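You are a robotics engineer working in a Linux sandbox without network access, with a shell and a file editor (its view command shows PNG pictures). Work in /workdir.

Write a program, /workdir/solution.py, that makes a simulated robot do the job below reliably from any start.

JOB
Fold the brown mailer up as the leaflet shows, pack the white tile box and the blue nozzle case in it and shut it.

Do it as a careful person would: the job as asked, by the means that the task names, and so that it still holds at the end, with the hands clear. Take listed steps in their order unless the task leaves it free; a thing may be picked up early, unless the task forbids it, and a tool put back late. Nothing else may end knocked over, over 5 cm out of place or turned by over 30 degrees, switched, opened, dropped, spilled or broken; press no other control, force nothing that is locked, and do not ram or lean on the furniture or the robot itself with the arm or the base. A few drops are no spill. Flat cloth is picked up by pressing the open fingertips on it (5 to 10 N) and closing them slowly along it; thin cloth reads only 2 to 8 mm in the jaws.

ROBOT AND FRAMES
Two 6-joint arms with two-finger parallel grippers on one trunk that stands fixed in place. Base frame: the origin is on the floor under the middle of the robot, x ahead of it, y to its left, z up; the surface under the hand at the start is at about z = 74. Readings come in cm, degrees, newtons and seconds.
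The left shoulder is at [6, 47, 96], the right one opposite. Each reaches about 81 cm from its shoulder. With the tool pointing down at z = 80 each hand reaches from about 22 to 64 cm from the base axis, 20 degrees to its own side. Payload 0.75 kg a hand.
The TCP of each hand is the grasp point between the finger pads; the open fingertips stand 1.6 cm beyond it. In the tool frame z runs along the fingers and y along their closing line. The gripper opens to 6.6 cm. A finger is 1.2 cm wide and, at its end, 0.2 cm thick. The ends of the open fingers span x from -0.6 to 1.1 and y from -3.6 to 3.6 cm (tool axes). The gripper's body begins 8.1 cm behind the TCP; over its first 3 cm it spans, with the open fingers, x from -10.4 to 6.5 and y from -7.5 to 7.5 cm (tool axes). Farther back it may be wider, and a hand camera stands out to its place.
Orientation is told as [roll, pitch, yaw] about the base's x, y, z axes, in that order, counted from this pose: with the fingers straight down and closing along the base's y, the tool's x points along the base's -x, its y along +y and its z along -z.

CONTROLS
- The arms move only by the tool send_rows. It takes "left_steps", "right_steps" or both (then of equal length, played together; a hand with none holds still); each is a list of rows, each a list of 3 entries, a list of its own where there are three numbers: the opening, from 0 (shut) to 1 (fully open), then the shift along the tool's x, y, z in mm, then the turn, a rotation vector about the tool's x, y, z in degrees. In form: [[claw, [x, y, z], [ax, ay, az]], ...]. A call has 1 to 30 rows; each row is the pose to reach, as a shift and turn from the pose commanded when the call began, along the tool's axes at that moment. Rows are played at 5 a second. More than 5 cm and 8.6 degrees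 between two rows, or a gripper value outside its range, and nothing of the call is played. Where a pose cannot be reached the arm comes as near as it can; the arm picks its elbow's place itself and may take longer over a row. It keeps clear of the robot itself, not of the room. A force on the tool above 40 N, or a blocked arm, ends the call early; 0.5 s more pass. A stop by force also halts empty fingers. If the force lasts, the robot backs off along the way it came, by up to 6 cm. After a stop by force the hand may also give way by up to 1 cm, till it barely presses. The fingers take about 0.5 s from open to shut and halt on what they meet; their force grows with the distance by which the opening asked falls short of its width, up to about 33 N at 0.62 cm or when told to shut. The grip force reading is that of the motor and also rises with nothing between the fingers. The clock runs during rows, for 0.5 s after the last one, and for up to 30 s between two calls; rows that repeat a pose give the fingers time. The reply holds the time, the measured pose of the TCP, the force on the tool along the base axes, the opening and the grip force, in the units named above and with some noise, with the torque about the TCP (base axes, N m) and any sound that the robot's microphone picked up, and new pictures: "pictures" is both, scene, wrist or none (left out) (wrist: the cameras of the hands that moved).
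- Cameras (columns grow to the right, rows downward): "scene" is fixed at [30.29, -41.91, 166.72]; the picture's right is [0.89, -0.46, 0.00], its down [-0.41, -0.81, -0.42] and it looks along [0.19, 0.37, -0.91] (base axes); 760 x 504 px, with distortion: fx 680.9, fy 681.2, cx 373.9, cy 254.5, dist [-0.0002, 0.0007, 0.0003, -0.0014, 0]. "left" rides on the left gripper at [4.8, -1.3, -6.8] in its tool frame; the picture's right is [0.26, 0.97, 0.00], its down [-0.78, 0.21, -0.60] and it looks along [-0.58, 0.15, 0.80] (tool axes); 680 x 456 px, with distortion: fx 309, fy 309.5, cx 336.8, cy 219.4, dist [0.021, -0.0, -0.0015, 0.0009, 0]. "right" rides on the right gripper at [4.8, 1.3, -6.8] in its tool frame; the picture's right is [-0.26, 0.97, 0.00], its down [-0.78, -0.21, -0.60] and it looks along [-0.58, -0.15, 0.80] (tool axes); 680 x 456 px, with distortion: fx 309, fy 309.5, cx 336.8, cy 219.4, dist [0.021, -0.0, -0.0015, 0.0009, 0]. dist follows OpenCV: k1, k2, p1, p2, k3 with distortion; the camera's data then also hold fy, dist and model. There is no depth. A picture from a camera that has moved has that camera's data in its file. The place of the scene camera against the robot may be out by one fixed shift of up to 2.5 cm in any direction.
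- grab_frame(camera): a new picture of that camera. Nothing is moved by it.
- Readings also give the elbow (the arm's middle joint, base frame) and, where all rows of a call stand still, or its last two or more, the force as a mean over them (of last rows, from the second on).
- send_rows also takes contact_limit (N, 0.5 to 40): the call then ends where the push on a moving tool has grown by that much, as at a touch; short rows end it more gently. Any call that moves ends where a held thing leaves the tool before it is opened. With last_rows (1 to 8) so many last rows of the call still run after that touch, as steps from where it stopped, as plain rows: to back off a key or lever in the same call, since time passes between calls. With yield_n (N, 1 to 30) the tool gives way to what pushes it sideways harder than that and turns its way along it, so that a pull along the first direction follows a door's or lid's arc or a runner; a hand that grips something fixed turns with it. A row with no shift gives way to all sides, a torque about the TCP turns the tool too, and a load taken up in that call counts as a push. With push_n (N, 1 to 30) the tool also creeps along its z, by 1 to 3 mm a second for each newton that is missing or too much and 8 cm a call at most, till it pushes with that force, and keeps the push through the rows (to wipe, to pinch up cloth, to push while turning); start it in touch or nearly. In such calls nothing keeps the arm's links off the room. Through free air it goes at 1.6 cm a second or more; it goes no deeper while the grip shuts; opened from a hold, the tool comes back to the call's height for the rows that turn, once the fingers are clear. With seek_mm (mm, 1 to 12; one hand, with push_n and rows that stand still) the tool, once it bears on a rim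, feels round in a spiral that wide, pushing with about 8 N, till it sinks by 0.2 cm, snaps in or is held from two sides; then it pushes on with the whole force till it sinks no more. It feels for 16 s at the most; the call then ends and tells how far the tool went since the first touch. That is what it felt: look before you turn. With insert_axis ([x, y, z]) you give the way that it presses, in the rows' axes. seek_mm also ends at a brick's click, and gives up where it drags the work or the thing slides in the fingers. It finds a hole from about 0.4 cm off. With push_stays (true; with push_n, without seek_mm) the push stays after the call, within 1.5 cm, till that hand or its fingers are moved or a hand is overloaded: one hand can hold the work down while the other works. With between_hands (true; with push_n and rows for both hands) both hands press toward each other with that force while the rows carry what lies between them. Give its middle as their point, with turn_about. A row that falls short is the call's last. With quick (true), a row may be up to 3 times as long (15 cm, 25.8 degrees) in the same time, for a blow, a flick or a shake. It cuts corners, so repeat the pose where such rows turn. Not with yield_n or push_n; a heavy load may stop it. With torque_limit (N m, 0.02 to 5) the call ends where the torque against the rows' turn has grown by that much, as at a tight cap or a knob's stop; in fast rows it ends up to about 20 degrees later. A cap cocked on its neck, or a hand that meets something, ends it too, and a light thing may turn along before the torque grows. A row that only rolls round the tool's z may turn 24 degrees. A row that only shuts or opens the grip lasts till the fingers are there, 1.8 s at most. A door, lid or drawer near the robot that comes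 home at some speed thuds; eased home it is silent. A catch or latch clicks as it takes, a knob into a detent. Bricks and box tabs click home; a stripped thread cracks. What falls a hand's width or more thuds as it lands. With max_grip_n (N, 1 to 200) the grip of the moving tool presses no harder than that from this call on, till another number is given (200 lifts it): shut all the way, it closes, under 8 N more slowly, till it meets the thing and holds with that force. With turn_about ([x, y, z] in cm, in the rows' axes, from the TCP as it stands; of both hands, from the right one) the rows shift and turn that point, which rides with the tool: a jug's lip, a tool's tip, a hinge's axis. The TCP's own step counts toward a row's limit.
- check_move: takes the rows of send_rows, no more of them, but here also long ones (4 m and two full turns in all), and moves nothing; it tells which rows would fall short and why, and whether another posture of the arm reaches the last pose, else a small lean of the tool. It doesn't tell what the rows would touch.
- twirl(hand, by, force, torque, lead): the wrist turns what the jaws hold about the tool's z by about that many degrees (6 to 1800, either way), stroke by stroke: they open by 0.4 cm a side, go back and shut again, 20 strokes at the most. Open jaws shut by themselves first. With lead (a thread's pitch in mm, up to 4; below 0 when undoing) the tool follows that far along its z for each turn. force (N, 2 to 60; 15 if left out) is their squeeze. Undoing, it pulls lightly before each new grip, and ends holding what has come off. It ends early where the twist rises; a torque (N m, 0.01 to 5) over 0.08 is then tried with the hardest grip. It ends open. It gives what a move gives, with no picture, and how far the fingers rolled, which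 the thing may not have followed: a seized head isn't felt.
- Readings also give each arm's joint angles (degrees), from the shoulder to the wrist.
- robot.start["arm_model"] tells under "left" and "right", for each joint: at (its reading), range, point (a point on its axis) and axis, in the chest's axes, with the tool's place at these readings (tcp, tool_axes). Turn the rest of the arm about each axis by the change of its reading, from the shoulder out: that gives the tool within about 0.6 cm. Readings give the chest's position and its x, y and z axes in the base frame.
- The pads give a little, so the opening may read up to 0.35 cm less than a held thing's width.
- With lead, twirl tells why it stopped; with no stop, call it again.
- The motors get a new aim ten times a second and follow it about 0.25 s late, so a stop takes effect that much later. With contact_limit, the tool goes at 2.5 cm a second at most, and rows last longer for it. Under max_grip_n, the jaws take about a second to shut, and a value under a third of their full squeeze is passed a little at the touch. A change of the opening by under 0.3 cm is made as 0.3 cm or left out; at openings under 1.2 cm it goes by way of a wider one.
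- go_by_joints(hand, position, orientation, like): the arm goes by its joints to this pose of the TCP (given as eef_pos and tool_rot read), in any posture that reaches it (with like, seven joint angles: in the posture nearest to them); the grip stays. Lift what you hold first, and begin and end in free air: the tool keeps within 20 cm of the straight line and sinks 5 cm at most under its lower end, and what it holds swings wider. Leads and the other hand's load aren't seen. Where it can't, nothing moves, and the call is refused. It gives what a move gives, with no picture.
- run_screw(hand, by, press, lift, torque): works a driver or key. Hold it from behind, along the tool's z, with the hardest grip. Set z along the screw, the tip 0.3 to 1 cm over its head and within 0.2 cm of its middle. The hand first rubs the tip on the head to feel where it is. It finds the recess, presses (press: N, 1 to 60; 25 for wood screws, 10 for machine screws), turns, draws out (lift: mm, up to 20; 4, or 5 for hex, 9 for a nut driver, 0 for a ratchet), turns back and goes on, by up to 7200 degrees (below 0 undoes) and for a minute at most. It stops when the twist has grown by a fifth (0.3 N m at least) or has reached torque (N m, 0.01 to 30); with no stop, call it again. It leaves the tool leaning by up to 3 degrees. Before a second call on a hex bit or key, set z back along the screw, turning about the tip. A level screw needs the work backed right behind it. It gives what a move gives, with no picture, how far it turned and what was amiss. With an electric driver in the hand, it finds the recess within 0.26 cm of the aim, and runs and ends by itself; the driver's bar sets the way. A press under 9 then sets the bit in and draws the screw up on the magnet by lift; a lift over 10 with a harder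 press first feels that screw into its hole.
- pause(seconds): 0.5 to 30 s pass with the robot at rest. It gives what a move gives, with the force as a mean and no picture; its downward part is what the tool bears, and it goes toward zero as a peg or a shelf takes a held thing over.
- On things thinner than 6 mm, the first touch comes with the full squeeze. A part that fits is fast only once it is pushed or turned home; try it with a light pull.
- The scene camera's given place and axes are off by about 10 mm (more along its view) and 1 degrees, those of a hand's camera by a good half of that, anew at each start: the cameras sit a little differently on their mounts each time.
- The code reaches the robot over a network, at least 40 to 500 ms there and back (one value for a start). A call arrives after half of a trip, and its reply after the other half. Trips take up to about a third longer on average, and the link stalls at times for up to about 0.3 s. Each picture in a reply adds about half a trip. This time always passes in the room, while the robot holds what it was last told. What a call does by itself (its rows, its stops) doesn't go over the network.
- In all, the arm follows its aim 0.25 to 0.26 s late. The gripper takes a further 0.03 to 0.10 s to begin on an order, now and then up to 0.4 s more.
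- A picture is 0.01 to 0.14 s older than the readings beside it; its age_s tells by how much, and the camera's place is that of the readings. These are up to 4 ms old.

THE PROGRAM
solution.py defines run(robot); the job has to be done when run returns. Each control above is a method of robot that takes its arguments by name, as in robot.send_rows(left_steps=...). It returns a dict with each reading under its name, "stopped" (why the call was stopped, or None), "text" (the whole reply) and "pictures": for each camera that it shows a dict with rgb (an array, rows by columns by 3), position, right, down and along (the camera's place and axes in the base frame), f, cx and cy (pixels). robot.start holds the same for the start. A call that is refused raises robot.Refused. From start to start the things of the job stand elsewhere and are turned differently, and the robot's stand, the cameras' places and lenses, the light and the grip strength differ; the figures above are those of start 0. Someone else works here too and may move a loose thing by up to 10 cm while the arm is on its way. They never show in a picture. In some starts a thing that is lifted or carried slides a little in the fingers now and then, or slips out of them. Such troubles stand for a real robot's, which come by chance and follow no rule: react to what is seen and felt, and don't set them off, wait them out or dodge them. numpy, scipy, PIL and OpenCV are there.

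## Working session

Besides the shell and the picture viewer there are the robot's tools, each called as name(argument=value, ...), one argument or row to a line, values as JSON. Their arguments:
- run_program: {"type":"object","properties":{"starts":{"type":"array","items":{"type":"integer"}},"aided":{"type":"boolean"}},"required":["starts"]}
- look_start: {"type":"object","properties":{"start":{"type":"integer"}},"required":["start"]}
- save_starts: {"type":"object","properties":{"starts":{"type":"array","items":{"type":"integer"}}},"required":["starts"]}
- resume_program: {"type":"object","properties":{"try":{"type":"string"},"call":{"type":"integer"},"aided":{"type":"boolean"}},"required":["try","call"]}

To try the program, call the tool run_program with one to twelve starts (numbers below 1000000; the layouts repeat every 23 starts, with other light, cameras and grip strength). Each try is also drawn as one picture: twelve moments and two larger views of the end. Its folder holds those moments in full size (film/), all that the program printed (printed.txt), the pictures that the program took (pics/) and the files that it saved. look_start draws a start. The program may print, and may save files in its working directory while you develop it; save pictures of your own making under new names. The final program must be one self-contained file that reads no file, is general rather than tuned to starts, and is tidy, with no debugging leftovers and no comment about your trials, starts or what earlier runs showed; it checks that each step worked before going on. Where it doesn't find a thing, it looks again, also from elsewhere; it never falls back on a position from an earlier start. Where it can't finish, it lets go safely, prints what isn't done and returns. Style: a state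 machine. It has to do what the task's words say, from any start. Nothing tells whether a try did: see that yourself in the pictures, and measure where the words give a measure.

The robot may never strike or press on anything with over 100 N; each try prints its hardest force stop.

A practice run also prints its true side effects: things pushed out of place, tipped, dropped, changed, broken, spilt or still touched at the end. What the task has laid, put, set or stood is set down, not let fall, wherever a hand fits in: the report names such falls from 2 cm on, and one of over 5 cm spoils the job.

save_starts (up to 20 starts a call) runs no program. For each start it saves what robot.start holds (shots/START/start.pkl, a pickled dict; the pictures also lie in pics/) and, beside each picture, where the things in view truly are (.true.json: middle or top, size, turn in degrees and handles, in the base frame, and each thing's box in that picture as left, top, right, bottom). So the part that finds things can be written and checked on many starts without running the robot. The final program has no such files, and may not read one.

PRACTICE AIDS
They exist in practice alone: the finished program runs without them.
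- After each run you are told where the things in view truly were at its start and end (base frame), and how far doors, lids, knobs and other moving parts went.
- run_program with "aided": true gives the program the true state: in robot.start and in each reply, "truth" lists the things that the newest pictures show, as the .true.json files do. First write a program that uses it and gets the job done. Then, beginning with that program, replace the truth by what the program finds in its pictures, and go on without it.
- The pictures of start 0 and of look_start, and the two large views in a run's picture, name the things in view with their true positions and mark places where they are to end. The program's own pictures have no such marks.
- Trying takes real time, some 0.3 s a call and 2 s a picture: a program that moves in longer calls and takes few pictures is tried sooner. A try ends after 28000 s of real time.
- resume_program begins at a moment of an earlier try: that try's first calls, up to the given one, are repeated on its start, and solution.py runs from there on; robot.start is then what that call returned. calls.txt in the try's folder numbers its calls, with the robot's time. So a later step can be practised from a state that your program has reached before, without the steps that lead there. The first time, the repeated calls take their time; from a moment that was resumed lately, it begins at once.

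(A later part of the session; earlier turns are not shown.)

View /tmp/a.png

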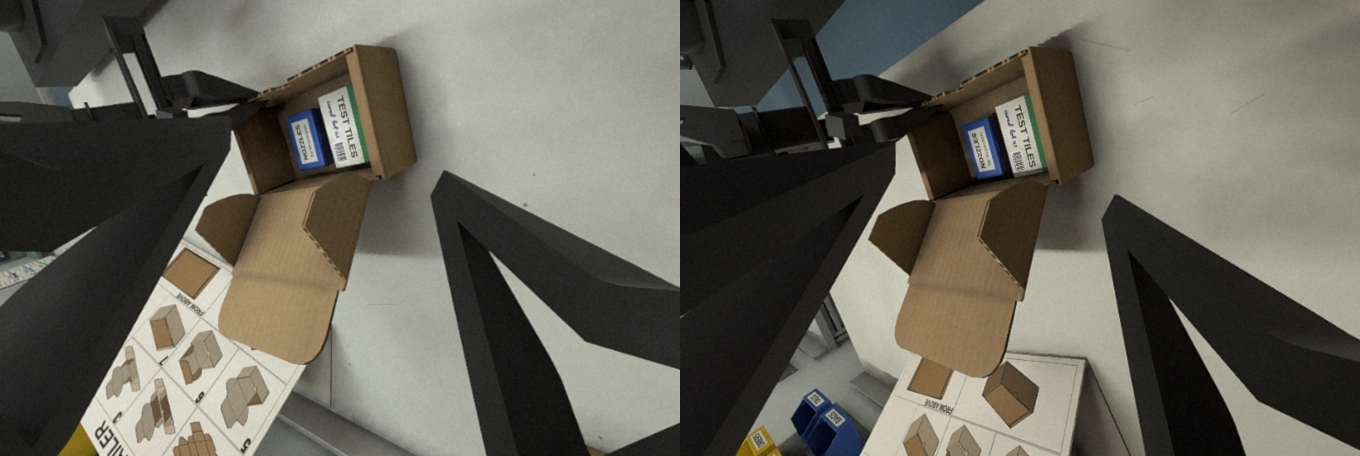

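run_program(
  starts=[112,113,114,115,116,117,118,119,120,121,122,130],
)

```text
start 112: the program ran to its end; ended at 800 s after 484 calls; force stops 0; side effects: none; picture: runs/069_start112/film.png
truly, at the start (base frame, cm): brown mailer middle [25.0, -0.1, 74.1], turned -59.0 degrees; white tile box middle [46.0, 22.1, 74.8], turned -73.0 degrees; brown mailer inside top [25.4, 0.1, 74.3], turned -59.0 degrees; blue nozzle case middle [36.7, -27.8, 74.9], turned -100.0 degrees; brown mailer right inner wall middle [34.4, -15.6, 74.1], turned to -0.0 degrees (shut 90.0, open 0.0); brown mailer right wall top middle [32.7, -12.8, 74.1], turned to -0.0 degrees (shut 90.0, open 0.0); brown mailer right outer wall middle [30.9, -9.9, 74.1], turned to -0.0 degrees (shut 90.0, open 0.0); brown mailer right back ear middle [36.7, -4.8, 74.1], turned to 0.0 degrees (shut 90.0, open 0.0); brown mailer right front ear middle [23.8, -12.6, 74.1], turned to -0.0 degrees (shut 90.0, open 0.0); brown mailer right lid wing middle [42.9, -0.3, 74.1], turned to 0.0 degrees (shut 90.0, open 0.0); brown mailer left back ear middle [26.3, 12.3, 74.1], turned to 0.0 degrees (shut 90.0, open 0.0); brown mailer back wall middle [31.6, 3.9, 74.1], turned to -0.0 degrees (shut 90.0, open 0.0); brown mailer left outer wall middle [19.1, 9.6, 74.1], turned to -0.0 degrees (shut 90.0, open 0.0); leaflet middle [71.0, -8.2, 87.3], turned -92.0 degrees; brown mailer left lid wing middle [33.1, 15.8, 74.1], turned to 0.0 degrees (shut 90.0, open 0.0); brown mailer lid middle [38.1, 7.8, 74.1], turned to -0.0 degrees (shut 90.0, open 0.0)
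truly, at the end (base frame, cm): brown mailer left wall top middle [37.2, 8.6, 80.2], turned to 94.6 degrees (shut 90.0, open 0.0); brown mailer right wall top middle [35.9, -7.4, 80.3], turned to 82.0 degrees (shut 90.0, open 0.0); brown mailer left outer wall middle [37.2, 8.9, 77.2], turned to 89.6 degrees (shut 90.0, open 0.0); brown mailer right outer wall middle [35.9, -7.8, 77.2], turned to 89.6 degrees (shut 90.0, open 0.0); brown mailer left lid wing middle [37.3, 7.7, 77.8], turned to 90.8 degrees (shut 90.0, open 0.0); brown mailer left inner wall middle [37.1, 8.2, 77.2], turned to 84.7 degrees (shut 90.0, open 0.0); brown mailer right inner wall middle [36.0, -7.0, 77.4], turned to 97.3 degrees (shut 90.0, open 0.0); brown mailer right lid wing middle [36.2, -6.6, 77.8], turned to 90.6 degrees (shut 90.0, open 0.0); brown mailer lid middle [36.6, 0.6, 80.0], turned to 91.5 degrees (shut 90.0, open 0.0); brown mailer front wall middle [31.9, 0.9, 77.2], turned to 89.2 degrees (shut 90.0, open 0.0); brown mailer tuck flap middle [32.2, 0.9, 77.1], turned to 88.1 degrees (shut 90.0, open 0.0); brown mailer back wall middle [41.1, 0.2, 77.2], turned to 91.3 degrees (shut 90.0, open 0.0)
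truly, parts that move: brown mailer right inner wall turns from 90 (shut) to 0 (open) degrees: -0 at the start, -0 to 114.6 on the way, 97.3 at the end; brown mailer right wall top turns from 90 (shut) to 0 (open) degrees: -0 at the start, -0.1 to 98.9 on the way, 82 at the end; brown mailer right outer wall turns from 90 (shut) to 0 (open) degrees: -0 at the start, -0 to 90.4 on the way, 89.6 at the end; brown mailer right back ear turns from 90 (shut) to 0 (open) degrees: 0 at the start, -31.3 to 172 on the way, 89.4 at the end; brown mailer right front ear turns from 90 (shut) to 0 (open) degrees: -0 at the start, -0 to 172 on the way, 89.4 at the end; brown mailer right lid wing turns from 90 (shut) to 0 (open) degrees: 0 at the start, -1 to 172 on the way, 90.6 at the end; brown mailer left back ear turns from 90 (shut) to 0 (open) degrees: 0 at the start, -31.3 to 129 on the way, 89.4 at the end; brown mailer back wall turns from 90 (shut) to 0 (open) degrees: -0 at the start, -0 to 148.4 on the way, 91.3 at the end
The mailer is folded, packed and shut.

start 113: the program ran to its end; ended at 799 s after 495 calls; force stops 1, the hardest at 40 N; side effects: none; picture: runs/069_start113/film.png
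truly, at the start (base frame, cm): brown mailer middle [38.8, -25.5, 74.1], turned -75.0 degrees; white tile box middle [54.4, 12.9, 74.8], turned -83.0 degrees; brown mailer inside top [39.2, -25.4, 74.3], turned -75.0 degrees; blue nozzle case middle [50.3, -38.6, 74.9], turned -85.0 degrees; brown mailer left inner wall middle [34.2, -8.0, 74.1], turned to -0.0 degrees (shut 90.0, open 0.0); brown mailer left wall top middle [35.1, -11.2, 74.1], turned to -0.0 degrees (shut 90.0, open 0.0); brown mailer right front ear middle [34.1, -37.1, 74.1], turned to -0.0 degrees (shut 90.0, open 0.0); brown mailer front wall middle [31.4, -27.5, 74.1], turned to 0.0 degrees (shut 90.0, open 0.0); brown mailer left outer wall middle [35.9, -14.5, 74.1], turned to -0.0 degrees (shut 90.0, open 0.0); brown mailer right outer wall middle [41.7, -36.6, 74.1], turned to -0.0 degrees (shut 90.0, open 0.0); brown mailer left front ear middle [29.0, -17.8, 74.1], turned to -0.0 degrees (shut 90.0, open 0.0); brown mailer right wall top middle [42.6, -39.8, 74.1], turned to -0.0 degrees (shut 90.0, open 0.0); brown mailer right inner wall middle [43.4, -43.0, 74.1], turned to -0.0 degrees (shut 90.0, open 0.0); brown mailer left back ear middle [43.6, -13.9, 74.1], turned to 0.0 degrees (shut 90.0, open 0.0); brown mailer right back ear middle [48.7, -33.3, 74.1], turned to 0.0 degrees (shut 90.0, open 0.0); brown mailer back wall middle [46.3, -23.6, 74.1], turned to -0.0 degrees (shut 90.0, open 0.0)
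truly, at the end (base frame, cm): brown mailer middle [35.8, -0.5, 74.2], turned -90.0 degrees; white tile box middle [54.7, 32.7, 74.8], turned -29.0 degrees; brown mailer inside top [36.2, -0.5, 74.3], turned -90.0 degrees; blue nozzle case middle [56.0, -39.6, 74.9], turned -156.0 degrees; brown mailer right inner wall middle [35.9, -18.6, 74.2], turned to 0.1 degrees (shut 90.0, open 0.0); brown mailer left inner wall middle [35.6, 17.6, 74.3], turned to -0.1 degrees (shut 90.0, open 0.0); brown mailer right wall top middle [35.9, -15.3, 74.2], turned to 0.7 degrees (shut 90.0, open 0.0); brown mailer left wall top middle [35.7, 14.3, 74.3], turned to 0.2 degrees (shut 90.0, open 0.0); brown mailer right front ear middle [32.5, -8.5, 77.4], turned to 90.5 degrees (shut 90.0, open 0.0); brown mailer left front ear middle [30.4, 9.4, 77.0], turned to -1.3 degrees (shut 90.0, open 0.0); brown mailer right outer wall middle [35.9, -11.9, 74.2], turned to 0.2 degrees (shut 90.0, open 0.0); brown mailer right back ear middle [39.7, -9.5, 77.4], turned to 61.2 degrees (shut 90.0, open 0.0); brown mailer right lid wing middle [46.6, -9.9, 81.5], turned to 0.2 degrees (shut 90.0, open 0.0); brown mailer left outer wall middle [35.7, 10.9, 74.2], turned to 0.2 degrees (shut 90.0, open 0.0); brown mailer left lid wing middle [46.2, 8.8, 82.1], turned to 16.0 degrees (shut 90.0, open 0.0); brown mailer left back ear middle [42.1, 9.3, 76.7], turned to -25.8 degrees (shut 90.0, open 0.0)
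truly, parts that move: brown mailer left inner wall turns from 90 (shut) to 0 (open) degrees: -0 at the start, -0.3 to 0.1 on the way, -0.1 at the end; brown mailer left wall top turns from 90 (shut) to 0 (open) degrees: -0 at the start, -0.2 to 0.7 on the way, 0.2 at the end; brown mailer right front ear turns from 90 (shut) to 0 (open) degrees: -0 at the start, -1.6 to 172 on the way, 90.5 at the end; brown mailer front wall turns from 90 (shut) to 0 (open) degrees: 0 at the start, 0 to 135.8 on the way, 77.7 at the end; brown mailer left outer wall turns from 90 (shut) to 0 (open) degrees: -0 at the start, -0 to 0.7 on the way, 0.2 at the end; brown mailer right outer wall turns from 90 (shut) to 0 (open) degrees: -0 at the start, -0 to 3.4 on the way, 0.2 at the end; brown mailer left front ear turns from 90 (shut) to 0 (open) degrees: -0 at the start, -1.6 to -0 on the way, -1.3 at the end; brown mailer right wall top turns from 90 (shut) to 0 (open) degrees: -0 at the start, -0.2 to 4.2 on the way, 0.7 at the end
Could not fold the back wall up: the fingers missed the card.
Could not fold the back wall up: the fingers missed the card.
Could not fold the back wall up: the fingers missed the card.
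Could not fold the back wall up: a move was cut short (stopped in row 2 (right hand): the force on the tool passed its limit at 40 N (the readings are from after the stop); the commanded pose is now the measured one).
Could not fold the left ears in: an ear still stands out.
Could not fold the left ears in: an ear still stands out.
Could not fold the left ears in: an ear still stands out.
Could not fold the left ears in: an ear still stands out.
Could not fold the left ears in: an ear still stands out.
Not done: fold the left ears in; fold and lock the left side wall; set the back wall upright; fold and lock the right side wall; press both side walls home; pack the tile box; pack the nozzle case; bend the lid's right wing; bend the lid's left wing; bend the tuck flap; shut the lid.

start 114: the program ran to its end; ended at 809 s after 479 calls; force stops 0; side effects: none; picture: runs/069_start114/film.png
truly, at the start (base frame, cm): brown mailer middle [39.5, -22.4, 74.1], turned -90.0 degrees; white tile box middle [45.7, 8.4, 74.8], turned -95.0 degrees; brown mailer inside top [39.9, -22.3, 74.3], turned -90.0 degrees; blue nozzle case middle [51.8, -39.1, 74.9], turned -89.0 degrees; brown mailer left inner wall middle [39.3, -4.3, 74.1], turned to -0.0 degrees (shut 90.0, open 0.0); brown mailer left front ear middle [31.8, -12.4, 74.1], turned to -0.0 degrees (shut 90.0, open 0.0); brown mailer left wall top middle [39.3, -7.6, 74.1], turned to -0.0 degrees (shut 90.0, open 0.0); brown mailer right front ear middle [32.0, -32.4, 74.1], turned to -0.0 degrees (shut 90.0, open 0.0); brown mailer left outer wall middle [39.4, -11.0, 74.1], turned to -0.0 degrees (shut 90.0, open 0.0); brown mailer right wall top middle [39.6, -37.1, 74.1], turned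 to -0.0 degrees (shut 90.0, open 0.0); brown mailer right outer wall middle [39.5, -33.8, 74.1], turned to -0.0 degrees (shut 90.0, open 0.0); brown mailer right inner wall middle [39.6, -40.4, 74.1], turned to -0.0 degrees (shut 90.0, open 0.0); brown mailer front wall middle [31.8, -22.4, 74.1], turned to 0.0 degrees (shut 90.0, open 0.0); brown mailer left back ear middle [46.9, -12.3, 74.1], turned to 0.0 degrees (shut 90.0, open 0.0); brown mailer right back ear middle [47.1, -32.3, 74.1], turned to 0.0 degrees (shut 90.0, open 0.0); brown mailer back wall middle [47.2, -22.3, 74.1], turned to -0.0 degrees (shut 90.0, open 0.0)
truly, at the end (base frame, cm): brown mailer left wall top middle [36.9, 8.7, 80.3], turned to 90.4 degrees (shut 90.0, open 0.0); brown mailer right wall top middle [35.8, -7.3, 80.3], turned to 88.4 degrees (shut 90.0, open 0.0); brown mailer left outer wall middle [36.9, 9.0, 77.2], turned to 89.5 degrees (shut 90.0, open 0.0); brown mailer left lid wing middle [37.0, 7.9, 77.8], turned to 90.3 degrees (shut 90.0, open 0.0); brown mailer left inner wall middle [36.9, 8.3, 77.3], turned to 88.9 degrees (shut 90.0, open 0.0); brown mailer right outer wall middle [35.8, -7.6, 77.2], turned to 89.5 degrees (shut 90.0, open 0.0); brown mailer right inner wall middle [35.9, -6.9, 77.3], turned to 90.9 degrees (shut 90.0, open 0.0); brown mailer right lid wing middle [36.1, -6.4, 77.8], turned to 91.3 degrees (shut 90.0, open 0.0); brown mailer lid middle [36.4, 0.7, 80.0], turned to 91.5 degrees (shut 90.0, open 0.0); brown mailer front wall middle [31.7, 1.0, 77.2], turned to 89.2 degrees (shut 90.0, open 0.0); brown mailer tuck flap middle [32.0, 1.0, 77.1], turned to 88.1 degrees (shut 90.0, open 0.0); brown mailer back wall middle [40.9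, 0.4, 77.2], turned to 91.3 degrees (shut 90.0, open 0.0)
truly, parts that move: brown mailer left inner wall turns from 90 (shut) to 0 (open) degrees: -0 at the start, -0 to 112.4 on the way, 88.9 at the end; brown mailer left front ear turns from 90 (shut) to 0 (open) degrees: -0 at the start, -0 to 172 on the way, 89.4 at the end; brown mailer left wall top turns from 90 (shut) to 0 (open) degrees: -0 at the start, -0 to 98.6 on the way, 90.4 at the end; brown mailer right front ear turns from 90 (shut) to 0 (open) degrees: -0 at the start, -0 to 172 on the way, 89.4 at the end; brown mailer left outer wall turns from 90 (shut) to 0 (open) degrees: -0 at the start, -0 to 90.5 on the way, 89.5 at the end; brown mailer right wall top turns from 90 (shut) to 0 (open) degrees: -0 at the start, -0.1 to 99 on the way, 88.4 at the end; brown mailer right outer wall turns from 90 (shut) to 0 (open) degrees: -0 at the start, -0 to 90.4 on the way, 89.5 at the end; brown mailer right inner wall turns from 90 (shut) to 0 (open) degrees: -0 at the start, -0 to 117.1 on the way, 90.9 at the end
The mailer is folded, packed and shut.

start 115: the program ran to its end; ended at 720 s after 455 calls; force stops 0; side effects: none; picture: runs/069_start115/film.png
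truly, at the start (base frame, cm): brown mailer middle [39.2, -17.6, 74.1], turned -97.0 degrees; white tile box middle [43.8, 12.0, 74.8], turned -64.0 degrees; brown mailer inside top [39.6, -17.7, 74.3], turned -97.0 degrees; blue nozzle case middle [60.2, -37.0, 74.9], turned -65.0 degrees; brown mailer right inner wall middle [37.2, -35.6, 74.1], turned to -0.0 degrees (shut 90.0, open 0.0); brown mailer right wall top middle [37.6, -32.3, 74.1], turned to -0.0 degrees (shut 90.0, open 0.0); brown mailer right outer wall middle [37.9, -28.9, 74.1], turned to -0.0 degrees (shut 90.0, open 0.0); brown mailer right back ear middle [45.6, -28.4, 74.1], turned to 0.0 degrees (shut 90.0, open 0.0); brown mailer left front ear middle [32.9, -6.8, 74.1], turned to -0.0 degrees (shut 90.0, open 0.0); brown mailer left inner wall middle [41.3, 0.3, 74.1], turned to -0.0 degrees (shut 90.0, open 0.0); brown mailer left wall top middle [40.9, -2.9, 74.1], turned to -0.0 degrees (shut 90.0, open 0.0); brown mailer right lid wing middle [53.3, -28.7, 74.1], turned to 0.0 degrees (shut 90.0, open 0.0); brown mailer left outer wall middle [40.5, -6.3, 74.1], turned to -0.0 degrees (shut 90.0, open 0.0); brown mailer right front ear middle [30.6, -26.7, 74.1], turned to -0.0 degrees (shut 90.0, open 0.0); brown mailer front wall middle [31.6, -16.7, 74.1], turned to 0.0 degrees (shut 90.0, open 0.0); brown mailer back wall middle [46.9, -18.5, 74.1], turned to -0.0 degrees (shut 90.0, open 0.0)
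truly, at the end (base frame, cm): brown mailer middle [37.0, 0.0, 74.1], turned -94.0 degrees; brown mailer right wall top middle [36.5, -8.0, 80.2], turned to 91.2 degrees (shut 90.0, open 0.0); brown mailer left wall top middle [37.5, 8.0, 80.3], turned to 88.0 degrees (shut 90.0, open 0.0); brown mailer right outer wall middle [36.4, -8.4, 77.2], turned to 89.5 degrees (shut 90.0, open 0.0); brown mailer right lid wing middle [36.7, -7.2, 77.8], turned to 90.7 degrees (shut 90.0, open 0.0); brown mailer right inner wall middle [36.5, -7.7, 77.3], turned to 88.2 degrees (shut 90.0, open 0.0); brown mailer left outer wall middle [37.5, 8.3, 77.2], turned to 89.5 degrees (shut 90.0, open 0.0); brown mailer left lid wing middle [37.7, 7.2, 77.8], turned to 89.0 degrees (shut 90.0, open 0.0); brown mailer left inner wall middle [37.5, 7.6, 77.3], turned to 91.4 degrees (shut 90.0, open 0.0); brown mailer lid middle [37.0, 0.0, 80.0], turned to 91.5 degrees (shut 90.0, open 0.0); brown mailer front wall middle [32.3, 0.3, 77.2], turned to 89.2 degrees (shut 90.0, open 0.0); brown mailer tuck flap middle [32.6, 0.2, 77.1], turned to 88.1 degrees (shut 90.0, open 0.0); brown mailer back wall middle [41.6, -0.3, 77.2], turned to 91.3 degrees (shut 90.0, open 0.0)
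truly, parts that move: brown mailer right inner wall turns from 90 (shut) to 0 (open) degrees: -0 at the start, -0 to 112.5 on the way, 88.2 at the end; brown mailer right wall top turns from 90 (shut) to 0 (open) degrees: -0 at the start, -0 to 99.4 on the way, 91.2 at the end; brown mailer right outer wall turns from 90 (shut) to 0 (open) degrees: -0 at the start, -0 to 90.4 on the way, 89.5 at the end; brown mailer right back ear turns from 90 (shut) to 0 (open) degrees: 0 at the start, -22.2 to 172 on the way, 89.4 at the end; brown mailer left front ear turns from 90 (shut) to 0 (open) degrees: -0 at the start, -0 to 172 on the way, 89.4 at the end; brown mailer left inner wall turns from 90 (shut) to 0 (open) degrees: -0 at the start, -0 to 109.4 on the way, 91.4 at the end; brown mailer left wall top turns from 90 (shut) to 0 (open) degrees: -0 at the start, -0 to 99.2 on the way, 88 at the end; brown mailer right lid wing turns from 90 (shut) to 0 (open) degrees: 0 at the start, -1.1 to 172 on the way, 90.7 at the end
The mailer is folded, packed and shut.

start 116: the program ran to its end; ended at 745 s after 479 calls; force stops 0; side effects: none; picture: runs/069_start116/film.png
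truly, at the start (base frame, cm): brown mailer middle [26.6, -0.1, 74.1], turned -106.0 degrees; white tile box middle [27.5, 28.8, 74.8], turned -115.0 degrees; brown mailer inside top [27.0, -0.2, 74.3], turned -106.0 degrees; blue nozzle case middle [49.0, -28.3, 74.9], turned -108.0 degrees; brown mailer right lid wing middle [38.5, -13.4, 74.1], turned to 0.0 degrees (shut 90.0, open 0.0); brown mailer left wall top middle [30.8, 14.1, 74.1], turned to -0.0 degrees (shut 90.0, open 0.0); brown mailer left outer wall middle [29.8, 10.9, 74.1], turned to -0.0 degrees (shut 90.0, open 0.0); brown mailer right back ear middle [31.0, -11.8, 74.1], turned to 0.0 degrees (shut 90.0, open 0.0); brown mailer left inner wall middle [31.7, 17.3, 74.1], turned to -0.0 degrees (shut 90.0, open 0.0); brown mailer left back ear middle [36.7, 7.4, 74.1], turned to 0.0 degrees (shut 90.0, open 0.0); brown mailer left front ear middle [22.2, 11.7, 74.1], turned to -0.0 degrees (shut 90.0, open 0.0); brown mailer right wall top middle [22.5, -14.2, 74.1], turned to -0.0 degrees (shut 90.0, open 0.0); brown mailer lid middle [41.3, -4.4, 74.1], turned to -0.0 degrees (shut 90.0, open 0.0); brown mailer left lid wing middle [43.9, 4.7, 74.1], turned to 0.0 degrees (shut 90.0, open 0.0); brown mailer right outer wall middle [23.4, -11.0, 74.1], turned to -0.0 degrees (shut 90.0, open 0.0); brown mailer right inner wall middle [21.5, -17.4, 74.1], turned to -0.0 degrees (shut 90.0, open 0.0)
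truly, at the end (base frame, cm): brown mailer middle [35.7, 0.9, 74.1], turned -95.0 degrees; brown mailer left wall top middle [36.4, 8.8, 80.3], turned to 86.6 degrees (shut 90.0, open 0.0); brown mailer right wall top middle [34.9, -7.1, 80.2], turned to 90.6 degrees (shut 90.0, open 0.0); brown mailer left outer wall middle [36.5, 9.2, 77.2], turned to 89.5 degrees (shut 90.0, open 0.0); brown mailer left lid wing middle [36.5, 8.0, 77.8], turned to 89.5 degrees (shut 90.0, open 0.0); brown mailer left inner wall middle [36.4, 8.5, 77.3], turned to 92.7 degrees (shut 90.0, open 0.0); brown mailer right outer wall middle [34.9, -7.5, 77.2], turned to 89.5 degrees (shut 90.0, open 0.0); brown mailer right inner wall middle [35.0, -6.7, 77.3], turned to 88.7 degrees (shut 90.0, open 0.0); brown mailer right lid wing middle [35.2, -6.3, 77.8], turned to 91.6 degrees (shut 90.0, open 0.0); brown mailer lid middle [35.7, 0.9, 80.0], turned to 91.5 degrees (shut 90.0, open 0.0); brown mailer front wall middle [31.0, 1.3, 77.2], turned to 89.2 degrees (shut 90.0, open 0.0); brown mailer tuck flap middle [31.3, 1.3, 77.1], turned to 88.1 degrees (shut 90.0, open 0.0); brown mailer back wall middle [40.2, 0.4, 77.2], turned to 91.3 degrees (shut 90.0, open 0.0)
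truly, parts that move: brown mailer right lid wing turns from 90 (shut) to 0 (open) degrees: 0 at the start, -0.4 to 172 on the way, 91.6 at the end; brown mailer left wall top turns from 90 (shut) to 0 (open) degrees: -0 at the start, -0.1 to 98.6 on the way, 86.6 at the end; brown mailer left outer wall turns from 90 (shut) to 0 (open) degrees: -0 at the start, -0 to 90.5 on the way, 89.5 at the end; brown mailer right back ear turns from 90 (shut) to 0 (open) degrees: 0 at the start, -20.8 to 172 on the way, 89.4 at the end; brown mailer left inner wall turns from 90 (shut) to 0 (open) degrees: -0 at the start, -0 to 109.8 on the way, 92.7 at the end; brown mailer left back ear turns from 90 (shut) to 0 (open) degrees: 0 at the start, -20.8 to 124 on the way, 89.4 at the end; brown mailer left front ear turns from 90 (shut) to 0 (open) degrees: -0 at the start, -0 to 172 on the way, 89.4 at the end; brown mailer right wall top turns from 90 (shut) to 0 (open) degrees: -0 at the start, -0 to 98.9 on the way, 90.6 at the end
The mailer is folded, packed and shut.

start 117: the program ran to its end; ended at 823 s after 467 calls; force stops 0; side effects: none; picture: runs/069_start117/film.png
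truly, at the start (base frame, cm): brown mailer middle [35.6, -19.1, 74.1], turned -79.0 degrees; white tile box middle [44.7, 13.2, 74.8], turned -81.0 degrees; brown mailer inside top [36.0, -19.0, 74.3], turned -79.0 degrees; blue nozzle case middle [57.6, -42.1, 74.9], turned -77.0 degrees; brown mailer left inner wall middle [32.1, -1.4, 74.1], turned to -0.0 degrees (shut 90.0, open 0.0); brown mailer left wall top middle [32.7, -4.6, 74.1], turned to -0.0 degrees (shut 90.0, open 0.0); brown mailer left outer wall middle [33.4, -7.9, 74.1], turned to -0.0 degrees (shut 90.0, open 0.0); brown mailer left front ear middle [26.3, -10.8, 74.1], turned to -0.0 degrees (shut 90.0, open 0.0); brown mailer left back ear middle [41.1, -7.8, 74.1], turned to 0.0 degrees (shut 90.0, open 0.0); brown mailer front wall middle [28.1, -20.6, 74.1], turned to 0.0 degrees (shut 90.0, open 0.0); brown mailer back wall middle [43.2, -17.6, 74.1], turned to -0.0 degrees (shut 90.0, open 0.0); brown mailer left lid wing middle [48.7, -6.9, 74.1], turned to 0.0 degrees (shut 90.0, open 0.0); brown mailer right inner wall middle [39.2, -36.8, 74.1], turned to -0.0 degrees (shut 90.0, open 0.0); brown mailer right wall top middle [38.6, -33.6, 74.1], turned to -0.0 degrees (shut 90.0, open 0.0); brown mailer right outer wall middle [37.9, -30.3, 74.1], turned to -0.0 degrees (shut 90.0, open 0.0); brown mailer right back ear middle [45.0, -27.4, 74.1], turned to 0.0 degrees (shut 90.0, open 0.0)
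truly, at the end (base frame, cm): brown mailer middle [35.2, -0.1, 74.1], turned -90.0 degrees; brown mailer left wall top middle [35.2, 8.0, 80.3], turned to 87.9 degrees (shut 90.0, open 0.0); brown mailer right wall top middle [35.2, -8.1, 80.2], turned to 94.5 degrees (shut 90.0, open 0.0); brown mailer left outer wall middle [35.2, 8.3, 77.2], turned to 89.5 degrees (shut 90.0, open 0.0); brown mailer right outer wall middle [35.2, -8.4, 77.2], turned to 89.6 degrees (shut 90.0, open 0.0); brown mailer left inner wall middle [35.2, 7.6, 77.3], turned to 91.4 degrees (shut 90.0, open 0.0); brown mailer left lid wing middle [35.4, 7.1, 77.8], turned to 90.5 degrees (shut 90.0, open 0.0); brown mailer right lid wing middle [35.4, -7.3, 77.8], turned to 89.8 degrees (shut 90.0, open 0.0); brown mailer right inner wall middle [35.2, -7.7, 77.2], turned to 84.8 degrees (shut 90.0, open 0.0); brown mailer lid middle [35.2, -0.1, 80.0], turned to 91.5 degrees (shut 90.0, open 0.0); brown mailer front wall middle [30.5, -0.1, 77.2], turned to 89.2 degrees (shut 90.0, open 0.0); brown mailer tuck flap middle [30.8, -0.1, 77.1], turned to 88.1 degrees (shut 90.0, open 0.0); brown mailer back wall middle [39.8, -0.1, 77.2], turned to 91.3 degrees (shut 90.0, open 0.0)
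truly, parts that move: brown mailer left inner wall turns from 90 (shut) to 0 (open) degrees: -0 at the start, -0 to 118.3 on the way, 91.4 at the end; brown mailer left wall top turns from 90 (shut) to 0 (open) degrees: -0 at the start, -0 to 99.3 on the way, 87.9 at the end; brown mailer left outer wall turns from 90 (shut) to 0 (open) degrees: -0 at the start, -0 to 90.5 on the way, 89.5 at the end; brown mailer left front ear turns from 90 (shut) to 0 (open) degrees: -0 at the start, -0 to 172 on the way, 89.4 at the end; brown mailer left back ear turns from 90 (shut) to 0 (open) degrees: 0 at the start, -18.7 to 123.7 on the way, 89.4 at the end; brown mailer front wall turns from 90 (shut) to 0 (open) degrees: 0 at the start, 0 to 132.9 on the way, 89.2 at the end; brown mailer back wall turns from 90 (shut) to 0 (open) degrees: -0 at the start, -0.1 to 143.9 on the way, 91.3 at the end; brown mailer left lid wing turns from 90 (shut) to 0 (open) degrees: 0 at the start, -0.9 to 172 on the way, 90.5 at the end
Could not fold the back wall up: the fingers missed the card.
The mailer is folded, packed and shut.

start 118: the program ran to its end; ended at 778 s after 479 calls; force stops 0; side effects: none; picture: runs/069_start118/film.png
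truly, at the start (base frame, cm): brown mailer middle [27.4, -4.7, 74.1], turned -101.0 degrees; white tile box middle [35.4, 32.3, 74.8], turned -102.0 degrees; brown mailer inside top [27.8, -4.8, 74.3], turned -101.0 degrees; blue nozzle case middle [32.9, -29.4, 74.9], turned -93.0 degrees; brown mailer right lid wing middle [40.5, -16.9, 74.1], turned to 0.0 degrees (shut 90.0, open 0.0); brown mailer right back ear middle [32.8, -16.0, 74.1], turned to 0.0 degrees (shut 90.0, open 0.0); brown mailer left inner wall middle [30.8, 13.0, 74.1], turned to -0.0 degrees (shut 90.0, open 0.0); brown mailer left wall top middle [30.2, 9.8, 74.1], turned to -0.0 degrees (shut 90.0, open 0.0); brown mailer left back ear middle [36.7, 3.7, 74.1], turned to 0.0 degrees (shut 90.0, open 0.0); brown mailer left outer wall middle [29.6, 6.5, 74.1], turned to -0.0 degrees (shut 90.0, open 0.0); brown mailer lid middle [42.3, -7.6, 74.1], turned to -0.0 degrees (shut 90.0, open 0.0); brown mailer tuck flap middle [49.4, -9.0, 74.1], turned to -0.0 degrees (shut 90.0, open 0.0); brown mailer left lid wing middle [44.1, 1.6, 74.1], turned to 0.0 degrees (shut 90.0, open 0.0); brown mailer right wall top middle [24.5, -19.2, 74.1], turned to -0.0 degrees (shut 90.0, open 0.0); brown mailer right inner wall middle [23.9, -22.5, 74.1], turned to -0.0 degrees (shut 90.0, open 0.0); brown mailer right outer wall middle [25.2, -15.9, 74.1], turned to -0.0 degrees (shut 90.0, open 0.0)
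truly, at the end (base frame, cm): brown mailer middle [36.4, 0.4, 74.1], turned -93.0 degrees; brown mailer left wall top middle [36.7, 8.5, 80.3], turned to 85.1 degrees (shut 90.0, open 0.0); brown mailer right wall top middle [36.0, -7.6, 80.3], turned to 87.7 degrees (shut 90.0, open 0.0); brown mailer left outer wall middle [36.7, 8.8, 77.2], turned to 89.6 degrees (shut 90.0, open 0.0); brown mailer right outer wall middle [36.0, -7.9, 77.2], turned to 89.5 degrees (shut 90.0, open 0.0); brown mailer left inner wall middle [36.7, 8.1, 77.3], turned to 94.2 degrees (shut 90.0, open 0.0); brown mailer left lid wing middle [36.9, 7.5, 77.8], turned to 92.3 degrees (shut 90.0, open 0.0); brown mailer right inner wall middle [36.0, -7.2, 77.3], turned to 91.6 degrees (shut 90.0, open 0.0); brown mailer right lid wing middle [36.2, -6.8, 77.8], turned to 89.9 degrees (shut 90.0, open 0.0); brown mailer lid middle [36.4, 0.4, 80.0], turned to 91.5 degrees (shut 90.0, open 0.0); brown mailer front wall middle [31.7, 0.6, 77.2], turned to 89.2 degrees (shut 90.0, open 0.0); brown mailer tuck flap middle [32.0, 0.6, 77.1], turned to 88.1 degrees (shut 90.0, open 0.0); brown mailer back wall middle [40.9, 0.2, 77.2], turned to 91.3 degrees (shut 90.0, open 0.0)
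truly, parts that move: brown mailer right lid wing turns from 90 (shut) to 0 (open) degrees: 0 at the start, -1.2 to 172 on the way, 89.9 at the end; brown mailer right back ear turns from 90 (shut) to 0 (open) degrees: 0 at the start, -19.2 to 172 on the way, 89.4 at the end; brown mailer left inner wall turns from 90 (shut) to 0 (open) degrees: -0 at the start, -0 to 110.8 on the way, 94.2 at the end; brown mailer left wall top turns from 90 (shut) to 0 (open) degrees: -0 at the start, -0.1 to 98.6 on the way, 85.1 at the end; brown mailer left back ear turns from 90 (shut) to 0 (open) degrees: 0 at the start, -19.2 to 124.4 on the way, 89.4 at the end; brown mailer left outer wall turns from 90 (shut) to 0 (open) degrees: -0 at the start, -0 to 90.5 on the way, 89.6 at the end; brown mailer lid turns from 90 (shut) to 0 (open) degrees: -0 at the start, -92.7 to 91.5 on the way, 91.5 at the end; brown mailer tuck flap turns from 90 (shut) to 0 (open) degrees: -0 at the start, -0.6 to 117.4 on the way, 88.1 at the end
The mailer is folded, packed and shut.

start 119: the program ran to its end; ended at 968 s after 557 calls; force stops 1, the hardest at 40 N; side effects: none; picture: runs/069_start119/film.png
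truly, at the start (base frame, cm): brown mailer middle [38.1, -17.0, 74.1], turned -98.0 degrees; white tile box middle [50.1, 10.6, 74.8], turned -98.0 degrees; brown mailer inside top [38.5, -17.1, 74.3], turned -98.0 degrees; blue nozzle case middle [51.2, -37.6, 74.9], turned -77.0 degrees; brown mailer right inner wall middle [35.5, -34.9, 74.1], turned to -0.0 degrees (shut 90.0, open 0.0); brown mailer right wall top middle [35.9, -31.6, 74.1], turned to -0.0 degrees (shut 90.0, open 0.0); brown mailer right outer wall middle [36.4, -28.3, 74.1], turned to -0.0 degrees (shut 90.0, open 0.0); brown mailer right back ear middle [44.1, -28.0, 74.1], turned to 0.0 degrees (shut 90.0, open 0.0); brown mailer left inner wall middle [40.8, 0.9, 74.1], turned to -0.0 degrees (shut 90.0, open 0.0); brown mailer left wall top middle [40.3, -2.4, 74.1], turned to -0.0 degrees (shut 90.0, open 0.0); brown mailer left front ear middle [32.2, -6.0, 74.1], turned to -0.0 degrees (shut 90.0, open 0.0); brown mailer left outer wall middle [39.8, -5.7, 74.1], turned to -0.0 degrees (shut 90.0, open 0.0); brown mailer right lid wing middle [51.8, -28.6, 74.1], turned to 0.0 degrees (shut 90.0, open 0.0); brown mailer right front ear middle [29.2, -25.8, 74.1], turned to -0.0 degrees (shut 90.0, open 0.0); brown mailer left back ear middle [47.1, -8.2, 74.1], turned to 0.0 degrees (shut 90.0, open 0.0); brown mailer back wall middle [45.8, -18.2, 74.1], turned to -0.0 degrees (shut 90.0, open 0.0)
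truly, at the end (base frame, cm): brown mailer middle [37.6, -1.3, 74.1], turned -88.0 degrees; blue nozzle case middle [37.7, -3.9, 75.2], turned -179.0 degrees; brown mailer right wall top middle [38.0, -9.3, 80.2], turned to 94.7 degrees (shut 90.0, open 0.0); brown mailer right lid wing middle [37.9, -8.4, 79.0], turned to 90.9 degrees (shut 90.0, open 0.0); brown mailer left wall top middle [37.3, 6.8, 80.3], turned to 85.0 degrees (shut 90.0, open 0.0); brown mailer right outer wall middle [38.0, -9.6, 77.2], turned to 89.6 degrees (shut 90.0, open 0.0); brown mailer left lid wing middle [37.3, 5.8, 79.0], turned to 93.1 degrees (shut 90.0, open 0.0); brown mailer left outer wall middle [37.3, 7.1, 77.2], turned to 89.5 degrees (shut 90.0, open 0.0); brown mailer left inner wall middle [37.3, 6.4, 77.3], turned to 94.3 degrees (shut 90.0, open 0.0); brown mailer tuck flap middle [33.4, -1.4, 79.4], turned to 98.0 degrees (shut 90.0, open 0.0); brown mailer lid middle [38.0, -1.2, 81.2], turned to 79.2 degrees (shut 90.0, open 0.0); brown mailer front wall middle [33.0, -1.4, 77.2], turned to 89.4 degrees (shut 90.0, open 0.0); brown mailer back wall middle [42.3, -1.1, 77.2], turned to 89.0 degrees (shut 90.0, open 0.0)
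truly, parts that move: brown mailer right inner wall turns from 90 (shut) to 0 (open) degrees: -0 at the start, -0 to 117.6 on the way, 84.6 at the end; brown mailer right wall top turns from 90 (shut) to 0 (open) degrees: -0 at the start, -0 to 99.4 on the way, 94.7 at the end; brown mailer right outer wall turns from 90 (shut) to 0 (open) degrees: -0 at the start, -0 to 90.5 on the way, 89.6 at the end; brown mailer right back ear turns from 90 (shut) to 0 (open) degrees: 0 at the start, -18.2 to 172 on the way, 89.4 at the end; brown mailer left inner wall turns from 90 (shut) to 0 (open) degrees: -0 at the start, -0 to 117.5 on the way, 94.3 at the end; brown mailer left wall top turns from 90 (shut) to 0 (open) degrees: -0 at the start, -0 to 99 on the way, 85 at the end; brown mailer left front ear turns from 90 (shut) to 0 (open) degrees: -0 at the start, -0 to 172 on the way, 89.4 at the end; brown mailer left outer wall turns from 90 (shut) to 0 (open) degrees: -0 at the start, -0 to 90.5 on the way, 89.5 at the end
Could not fold the front wall up: a move was cut short (stopped in row 5 (right hand): the force on the tool passed its limit at 40 N (the readings are from after the stop); the commanded pose is now the measured one).
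Could not shut the lid: it does not go all the way down.
Could not shut the lid: it does not go all the way down.
Could not shut the lid: it does not go all the way down.
Could not shut the lid: it does not go all the way down.
Could not shut the lid: it does not go all the way down.
Not done: shut the lid.

start 120: the program ran to its end; ended at 705 s after 457 calls; force stops 0; side effects: none; picture: runs/069_start120/film.png
truly, at the start (base frame, cm): brown mailer middle [30.3, 24.0, 74.1], turned -93.0 degrees; white tile box middle [49.8, 41.1, 74.8], turned -112.0 degrees; brown mailer inside top [30.7, 24.0, 74.3], turned -93.0 degrees; blue nozzle case middle [42.5, -11.7, 74.9], turned -131.0 degrees; brown mailer right inner wall middle [29.3, 5.9, 74.1], turned to -0.0 degrees (shut 90.0, open 0.0); brown mailer right wall top middle [29.5, 9.2, 74.1], turned to -0.0 degrees (shut 90.0, open 0.0); brown mailer right outer wall middle [29.7, 12.6, 74.1], turned to -0.0 degrees (shut 90.0, open 0.0); brown mailer right front ear middle [22.2, 14.4, 74.1], turned to -0.0 degrees (shut 90.0, open 0.0); brown mailer right back ear middle [37.3, 13.5, 74.1], turned to 0.0 degrees (shut 90.0, open 0.0); brown mailer right lid wing middle [44.9, 13.7, 74.1], turned to 0.0 degrees (shut 90.0, open 0.0); brown mailer left wall top middle [31.2, 38.7, 74.1], turned to -0.0 degrees (shut 90.0, open 0.0); brown mailer left inner wall middle [31.4, 42.0, 74.1], turned to -0.0 degrees (shut 90.0, open 0.0); brown mailer left back ear middle [38.5, 33.5, 74.1], turned to 0.0 degrees (shut 90.0, open 0.0); brown mailer left outer wall middle [31.0, 35.4, 74.1], turned to -0.0 degrees (shut 90.0, open 0.0); brown mailer front wall middle [22.7, 24.4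, 74.1], turned to 0.0 degrees (shut 90.0, open 0.0); brown mailer back wall middle [38.0, 23.5, 74.1], turned to -0.0 degrees (shut 90.0, open 0.0)
truly, at the end (base frame, cm): brown mailer middle [36.3, 0.2, 74.1], turned -91.0 degrees; brown mailer left wall top middle [36.5, 8.2, 80.3], turned to 87.4 degrees (shut 90.0, open 0.0); brown mailer right wall top middle [36.2, -7.8, 80.2], turned to 94.7 degrees (shut 90.0, open 0.0); brown mailer left outer wall middle [36.5, 8.6, 77.2], turned to 89.5 degrees (shut 90.0, open 0.0); brown mailer right outer wall middle [36.2, -8.1, 77.2], turned to 89.6 degrees (shut 90.0, open 0.0); brown mailer left inner wall middle [36.5, 7.8, 77.3], turned to 91.9 degrees (shut 90.0, open 0.0); brown mailer left lid wing middle [36.7, 7.3, 77.8], turned to 91.7 degrees (shut 90.0, open 0.0); brown mailer right lid wing middle [36.4, -6.9, 77.8], turned to 91.2 degrees (shut 90.0, open 0.0); brown mailer right inner wall middle [36.2, -7.4, 77.2], turned to 84.6 degrees (shut 90.0, open 0.0); brown mailer lid middle [36.4, 0.2, 80.0], turned to 91.5 degrees (shut 90.0, open 0.0); brown mailer front wall middle [31.6, 0.3, 77.2], turned to 89.2 degrees (shut 90.0, open 0.0); brown mailer tuck flap middle [31.9, 0.3, 77.1], turned to 88.1 degrees (shut 90.0, open 0.0); brown mailer back wall middle [40.9, 0.1, 77.2], turned to 91.3 degrees (shut 90.0, open 0.0)
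truly, parts that move: brown mailer right inner wall turns from 90 (shut) to 0 (open) degrees: -0 at the start, -0 to 119 on the way, 84.6 at the end; brown mailer right wall top turns from 90 (shut) to 0 (open) degrees: -0 at the start, -0 to 99.7 on the way, 94.7 at the end; brown mailer right outer wall turns from 90 (shut) to 0 (open) degrees: -0 at the start, -0 to 90.4 on the way, 89.6 at the end; brown mailer right front ear turns from 90 (shut) to 0 (open) degrees: -0 at the start, -0 to 172 on the way, 89.4 at the end; brown mailer right back ear turns from 90 (shut) to 0 (open) degrees: 0 at the start, -20.2 to 172 on the way, 89.4 at the end; brown mailer right lid wing turns from 90 (shut) to 0 (open) degrees: 0 at the start, -0.6 to 172 on the way, 91.2 at the end; brown mailer left wall top turns from 90 (shut) to 0 (open) degrees: -0 at the start, -0 to 98.3 on the way, 87.4 at the end; brown mailer left inner wall turns from 90 (shut) to 0 (open) degrees: -0 at the start, -0 to 114 on the way, 91.9 at the end
The mailer is folded, packed and shut.

start 121: the program ran to its end; ended at 766 s after 485 calls; force stops 0; side effects: none; picture: runs/069_start121/film.png
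truly, at the start (base frame, cm): brown mailer middle [34.1, -6.0, 74.1], turned -106.0 degrees; white tile box middle [38.6, 28.7, 74.8], turned -97.0 degrees; brown mailer inside top [34.5, -6.1, 74.3], turned -106.0 degrees; blue nozzle case middle [29.2, -31.3, 74.9], turned -117.0 degrees; brown mailer right back ear middle [38.6, -17.7, 74.1], turned to 0.0 degrees (shut 90.0, open 0.0); brown mailer right outer wall middle [31.0, -17.0, 74.1], turned to -0.0 degrees (shut 90.0, open 0.0); brown mailer right wall top middle [30.0, -20.2, 74.1], turned to -0.0 degrees (shut 90.0, open 0.0); brown mailer right lid wing middle [46.1, -19.2, 74.1], turned to 0.0 degrees (shut 90.0, open 0.0); brown mailer right inner wall middle [29.2, -23.4, 74.1], turned to -0.0 degrees (shut 90.0, open 0.0); brown mailer back wall middle [41.5, -8.1, 74.1], turned to -0.0 degrees (shut 90.0, open 0.0); brown mailer lid middle [48.7, -10.1, 74.1], turned to -0.0 degrees (shut 90.0, open 0.0); brown mailer right front ear middle [24.1, -13.6, 74.1], turned to -0.0 degrees (shut 90.0, open 0.0); brown mailer front wall middle [26.7, -3.9, 74.1], turned to 0.0 degrees (shut 90.0, open 0.0); brown mailer left front ear middle [29.5, 5.7, 74.1], turned to -0.0 degrees (shut 90.0, open 0.0); brown mailer tuck flap middle [55.6, -12.1, 74.1], turned to -0.0 degrees (shut 90.0, open 0.0); brown mailer left outer wall middle [37.2, 5.0, 74.1], turned to -0.0 degrees (shut 90.0, open 0.0)
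truly, at the end (base frame, cm): brown mailer middle [36.6, 0.8, 74.1], turned -94.0 degrees; brown mailer left wall top middle [37.2, 8.8, 80.3], turned to 78.4 degrees (shut 90.0, open 0.0); brown mailer right wall top middle [36.0, -7.2, 80.2], turned to 94.7 degrees (shut 90.0, open 0.0); brown mailer left outer wall middle [37.3, 9.1, 77.2], turned to 89.7 degrees (shut 90.0, open 0.0); brown mailer left inner wall middle [37.2, 8.4, 77.4], turned to 100.7 degrees (shut 90.0, open 0.0); brown mailer left lid wing middle [37.4, 7.9, 77.8], turned to 91.0 degrees (shut 90.0, open 0.0); brown mailer right outer wall middle [36.0, -7.5, 77.2], turned to 89.6 degrees (shut 90.0, open 0.0); brown mailer right lid wing middle [36.3, -6.4, 77.8], turned to 89.8 degrees (shut 90.0, open 0.0); brown mailer right inner wall middle [36.0, -6.8, 77.2], turned to 84.6 degrees (shut 90.0, open 0.0); brown mailer lid middle [36.6, 0.8, 80.0], turned to 91.5 degrees (shut 90.0, open 0.0); brown mailer front wall middle [31.9, 1.2, 77.2], turned to 89.2 degrees (shut 90.0, open 0.0); brown mailer tuck flap middle [32.2, 1.1, 77.1], turned to 88.1 degrees (shut 90.0, open 0.0); brown mailer back wall middle [41.2, 0.5, 77.2], turned to 91.2 degrees (shut 90.0, open 0.0)
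truly, parts that move: brown mailer right back ear turns from 90 (shut) to 0 (open) degrees: 0 at the start, -20.4 to 172 on the way, 89.4 at the end; brown mailer right outer wall turns from 90 (shut) to 0 (open) degrees: -0 at the start, -0 to 90.4 on the way, 89.6 at the end; brown mailer right wall top turns from 90 (shut) to 0 (open) degrees: -0 at the start, -0 to 98.8 on the way, 94.7 at the end; brown mailer right lid wing turns from 90 (shut) to 0 (open) degrees: 0 at the start, -0.6 to 172 on the way, 89.8 at the end; brown mailer right inner wall turns from 90 (shut) to 0 (open) degrees: -0 at the start, -0 to 115.9 on the way, 84.6 at the end; brown mailer back wall turns from 90 (shut) to 0 (open) degrees: -0 at the start, -0 to 144.6 on the way, 91.2 at the end; brown mailer lid turns from 90 (shut) to 0 (open) degrees: -0 at the start, -90.6 to 91.5 on the way, 91.5 at the end; brown mailer right front ear turns from 90 (shut) to 0 (open) degrees: -0 at the start, -0 to 172 on the way, 89.4 at the end
The mailer is folded, packed and shut.

start 122: the program ran to its end; ended at 712 s after 470 calls; force stops 0; side effects: none; picture: runs/069_start122/film.png
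truly, at the start (base frame, cm): brown mailer middle [28.7, -6.9, 74.1], turned -96.0 degrees; white tile box middle [40.7, 14.3, 74.8], turned -46.0 degrees; brown mailer inside top [29.1, -7.0, 74.3], turned -96.0 degrees; blue nozzle case middle [46.4, -35.4, 74.9], turned -84.0 degrees; brown mailer left outer wall middle [30.0, 4.4, 74.1], turned to -0.0 degrees (shut 90.0, open 0.0); brown mailer left front ear middle [22.3, 3.9, 74.1], turned to -0.0 degrees (shut 90.0, open 0.0); brown mailer left wall top middle [30.3, 7.8, 74.1], turned to -0.0 degrees (shut 90.0, open 0.0); brown mailer left back ear middle [37.3, 2.2, 74.1], turned to 0.0 degrees (shut 90.0, open 0.0); brown mailer left inner wall middle [30.7, 11.1, 74.1], turned to -0.0 degrees (shut 90.0, open 0.0); brown mailer front wall middle [21.1, -6.1, 74.1], turned to 0.0 degrees (shut 90.0, open 0.0); brown mailer back wall middle [36.4, -7.8, 74.1], turned to -0.0 degrees (shut 90.0, open 0.0); brown mailer left lid wing middle [44.8, 0.8, 74.1], turned to 0.0 degrees (shut 90.0, open 0.0); brown mailer right lid wing middle [42.8, -17.9, 74.1], turned to 0.0 degrees (shut 90.0, open 0.0); brown mailer lid middle [43.9, -8.6, 74.1], turned to -0.0 degrees (shut 90.0, open 0.0); brown mailer right back ear middle [35.1, -17.7, 74.1], turned to 0.0 degrees (shut 90.0, open 0.0); brown mailer right inner wall middle [26.7, -24.9, 74.1], turned to -0.0 degrees (shut 90.0, open 0.0)
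truly, at the end (base frame, cm): brown mailer middle [36.4, 0.0, 74.1], turned -93.0 degrees; brown mailer right wall top middle [35.9, -8.0, 80.2], turned to 90.7 degrees (shut 90.0, open 0.0); brown mailer left wall top middle [36.9, 8.0, 80.2], turned to 90.7 degrees (shut 90.0, open 0.0); brown mailer right outer wall middle [35.9, -8.4, 77.2], turned to 89.5 degrees (shut 90.0, open 0.0); brown mailer right lid wing middle [36.2, -7.3, 77.8], turned to 89.0 degrees (shut 90.0, open 0.0); brown mailer right inner wall middle [35.9, -7.7, 77.3], turned to 88.6 degrees (shut 90.0, open 0.0); brown mailer left outer wall middle [36.9, 8.3, 77.2], turned to 89.5 degrees (shut 90.0, open 0.0); brown mailer left lid wing middle [37.0, 7.1, 77.8], turned to 89.7 degrees (shut 90.0, open 0.0); brown mailer left inner wall middle [36.9, 7.6, 77.3], turned to 88.7 degrees (shut 90.0, open 0.0); brown mailer lid middle [36.4, 0.0, 80.0], turned to 91.5 degrees (shut 90.0, open 0.0); brown mailer front wall middle [31.7, 0.2, 77.2], turned to 89.2 degrees (shut 90.0, open 0.0); brown mailer tuck flap middle [32.0, 0.2, 77.1], turned to 88.1 degrees (shut 90.0, open 0.0); brown mailer back wall middle [41.0, -0.3, 77.2], turned to 91.3 degrees (shut 90.0, open 0.0)
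truly, parts that move: brown mailer left outer wall turns from 90 (shut) to 0 (open) degrees: -0 at the start, -0 to 90.5 on the way, 89.5 at the end; brown mailer left front ear turns from 90 (shut) to 0 (open) degrees: -0 at the start, -0 to 172 on the way, 89.4 at the end; brown mailer left wall top turns from 90 (shut) to 0 (open) degrees: -0 at the start, -0 to 98.8 on the way, 90.7 at the end; brown mailer left back ear turns from 90 (shut) to 0 (open) degrees: 0 at the start, -21.1 to 122.9 on the way, 89.4 at the end; brown mailer left inner wall turns from 90 (shut) to 0 (open) degrees: -0 at the start, -0 to 117.6 on the way, 88.7 at the end; brown mailer front wall turns from 90 (shut) to 0 (open) degrees: 0 at the start, 0 to 133.3 on the way, 89.2 at the end; brown mailer back wall turns from 90 (shut) to 0 (open) degrees: -0 at the start, -0 to 144.8 on the way, 91.3 at the end; brown mailer left lid wing turns from 90 (shut) to 0 (open) degrees: 0 at the start, 0 to 172 on the way, 89.7 at the end
The mailer is folded, packed and shut.

start 130: the program ran to its end; ended at 863 s after 482 calls; force stops 0; side effects: none; picture: runs/069_start130/film.png
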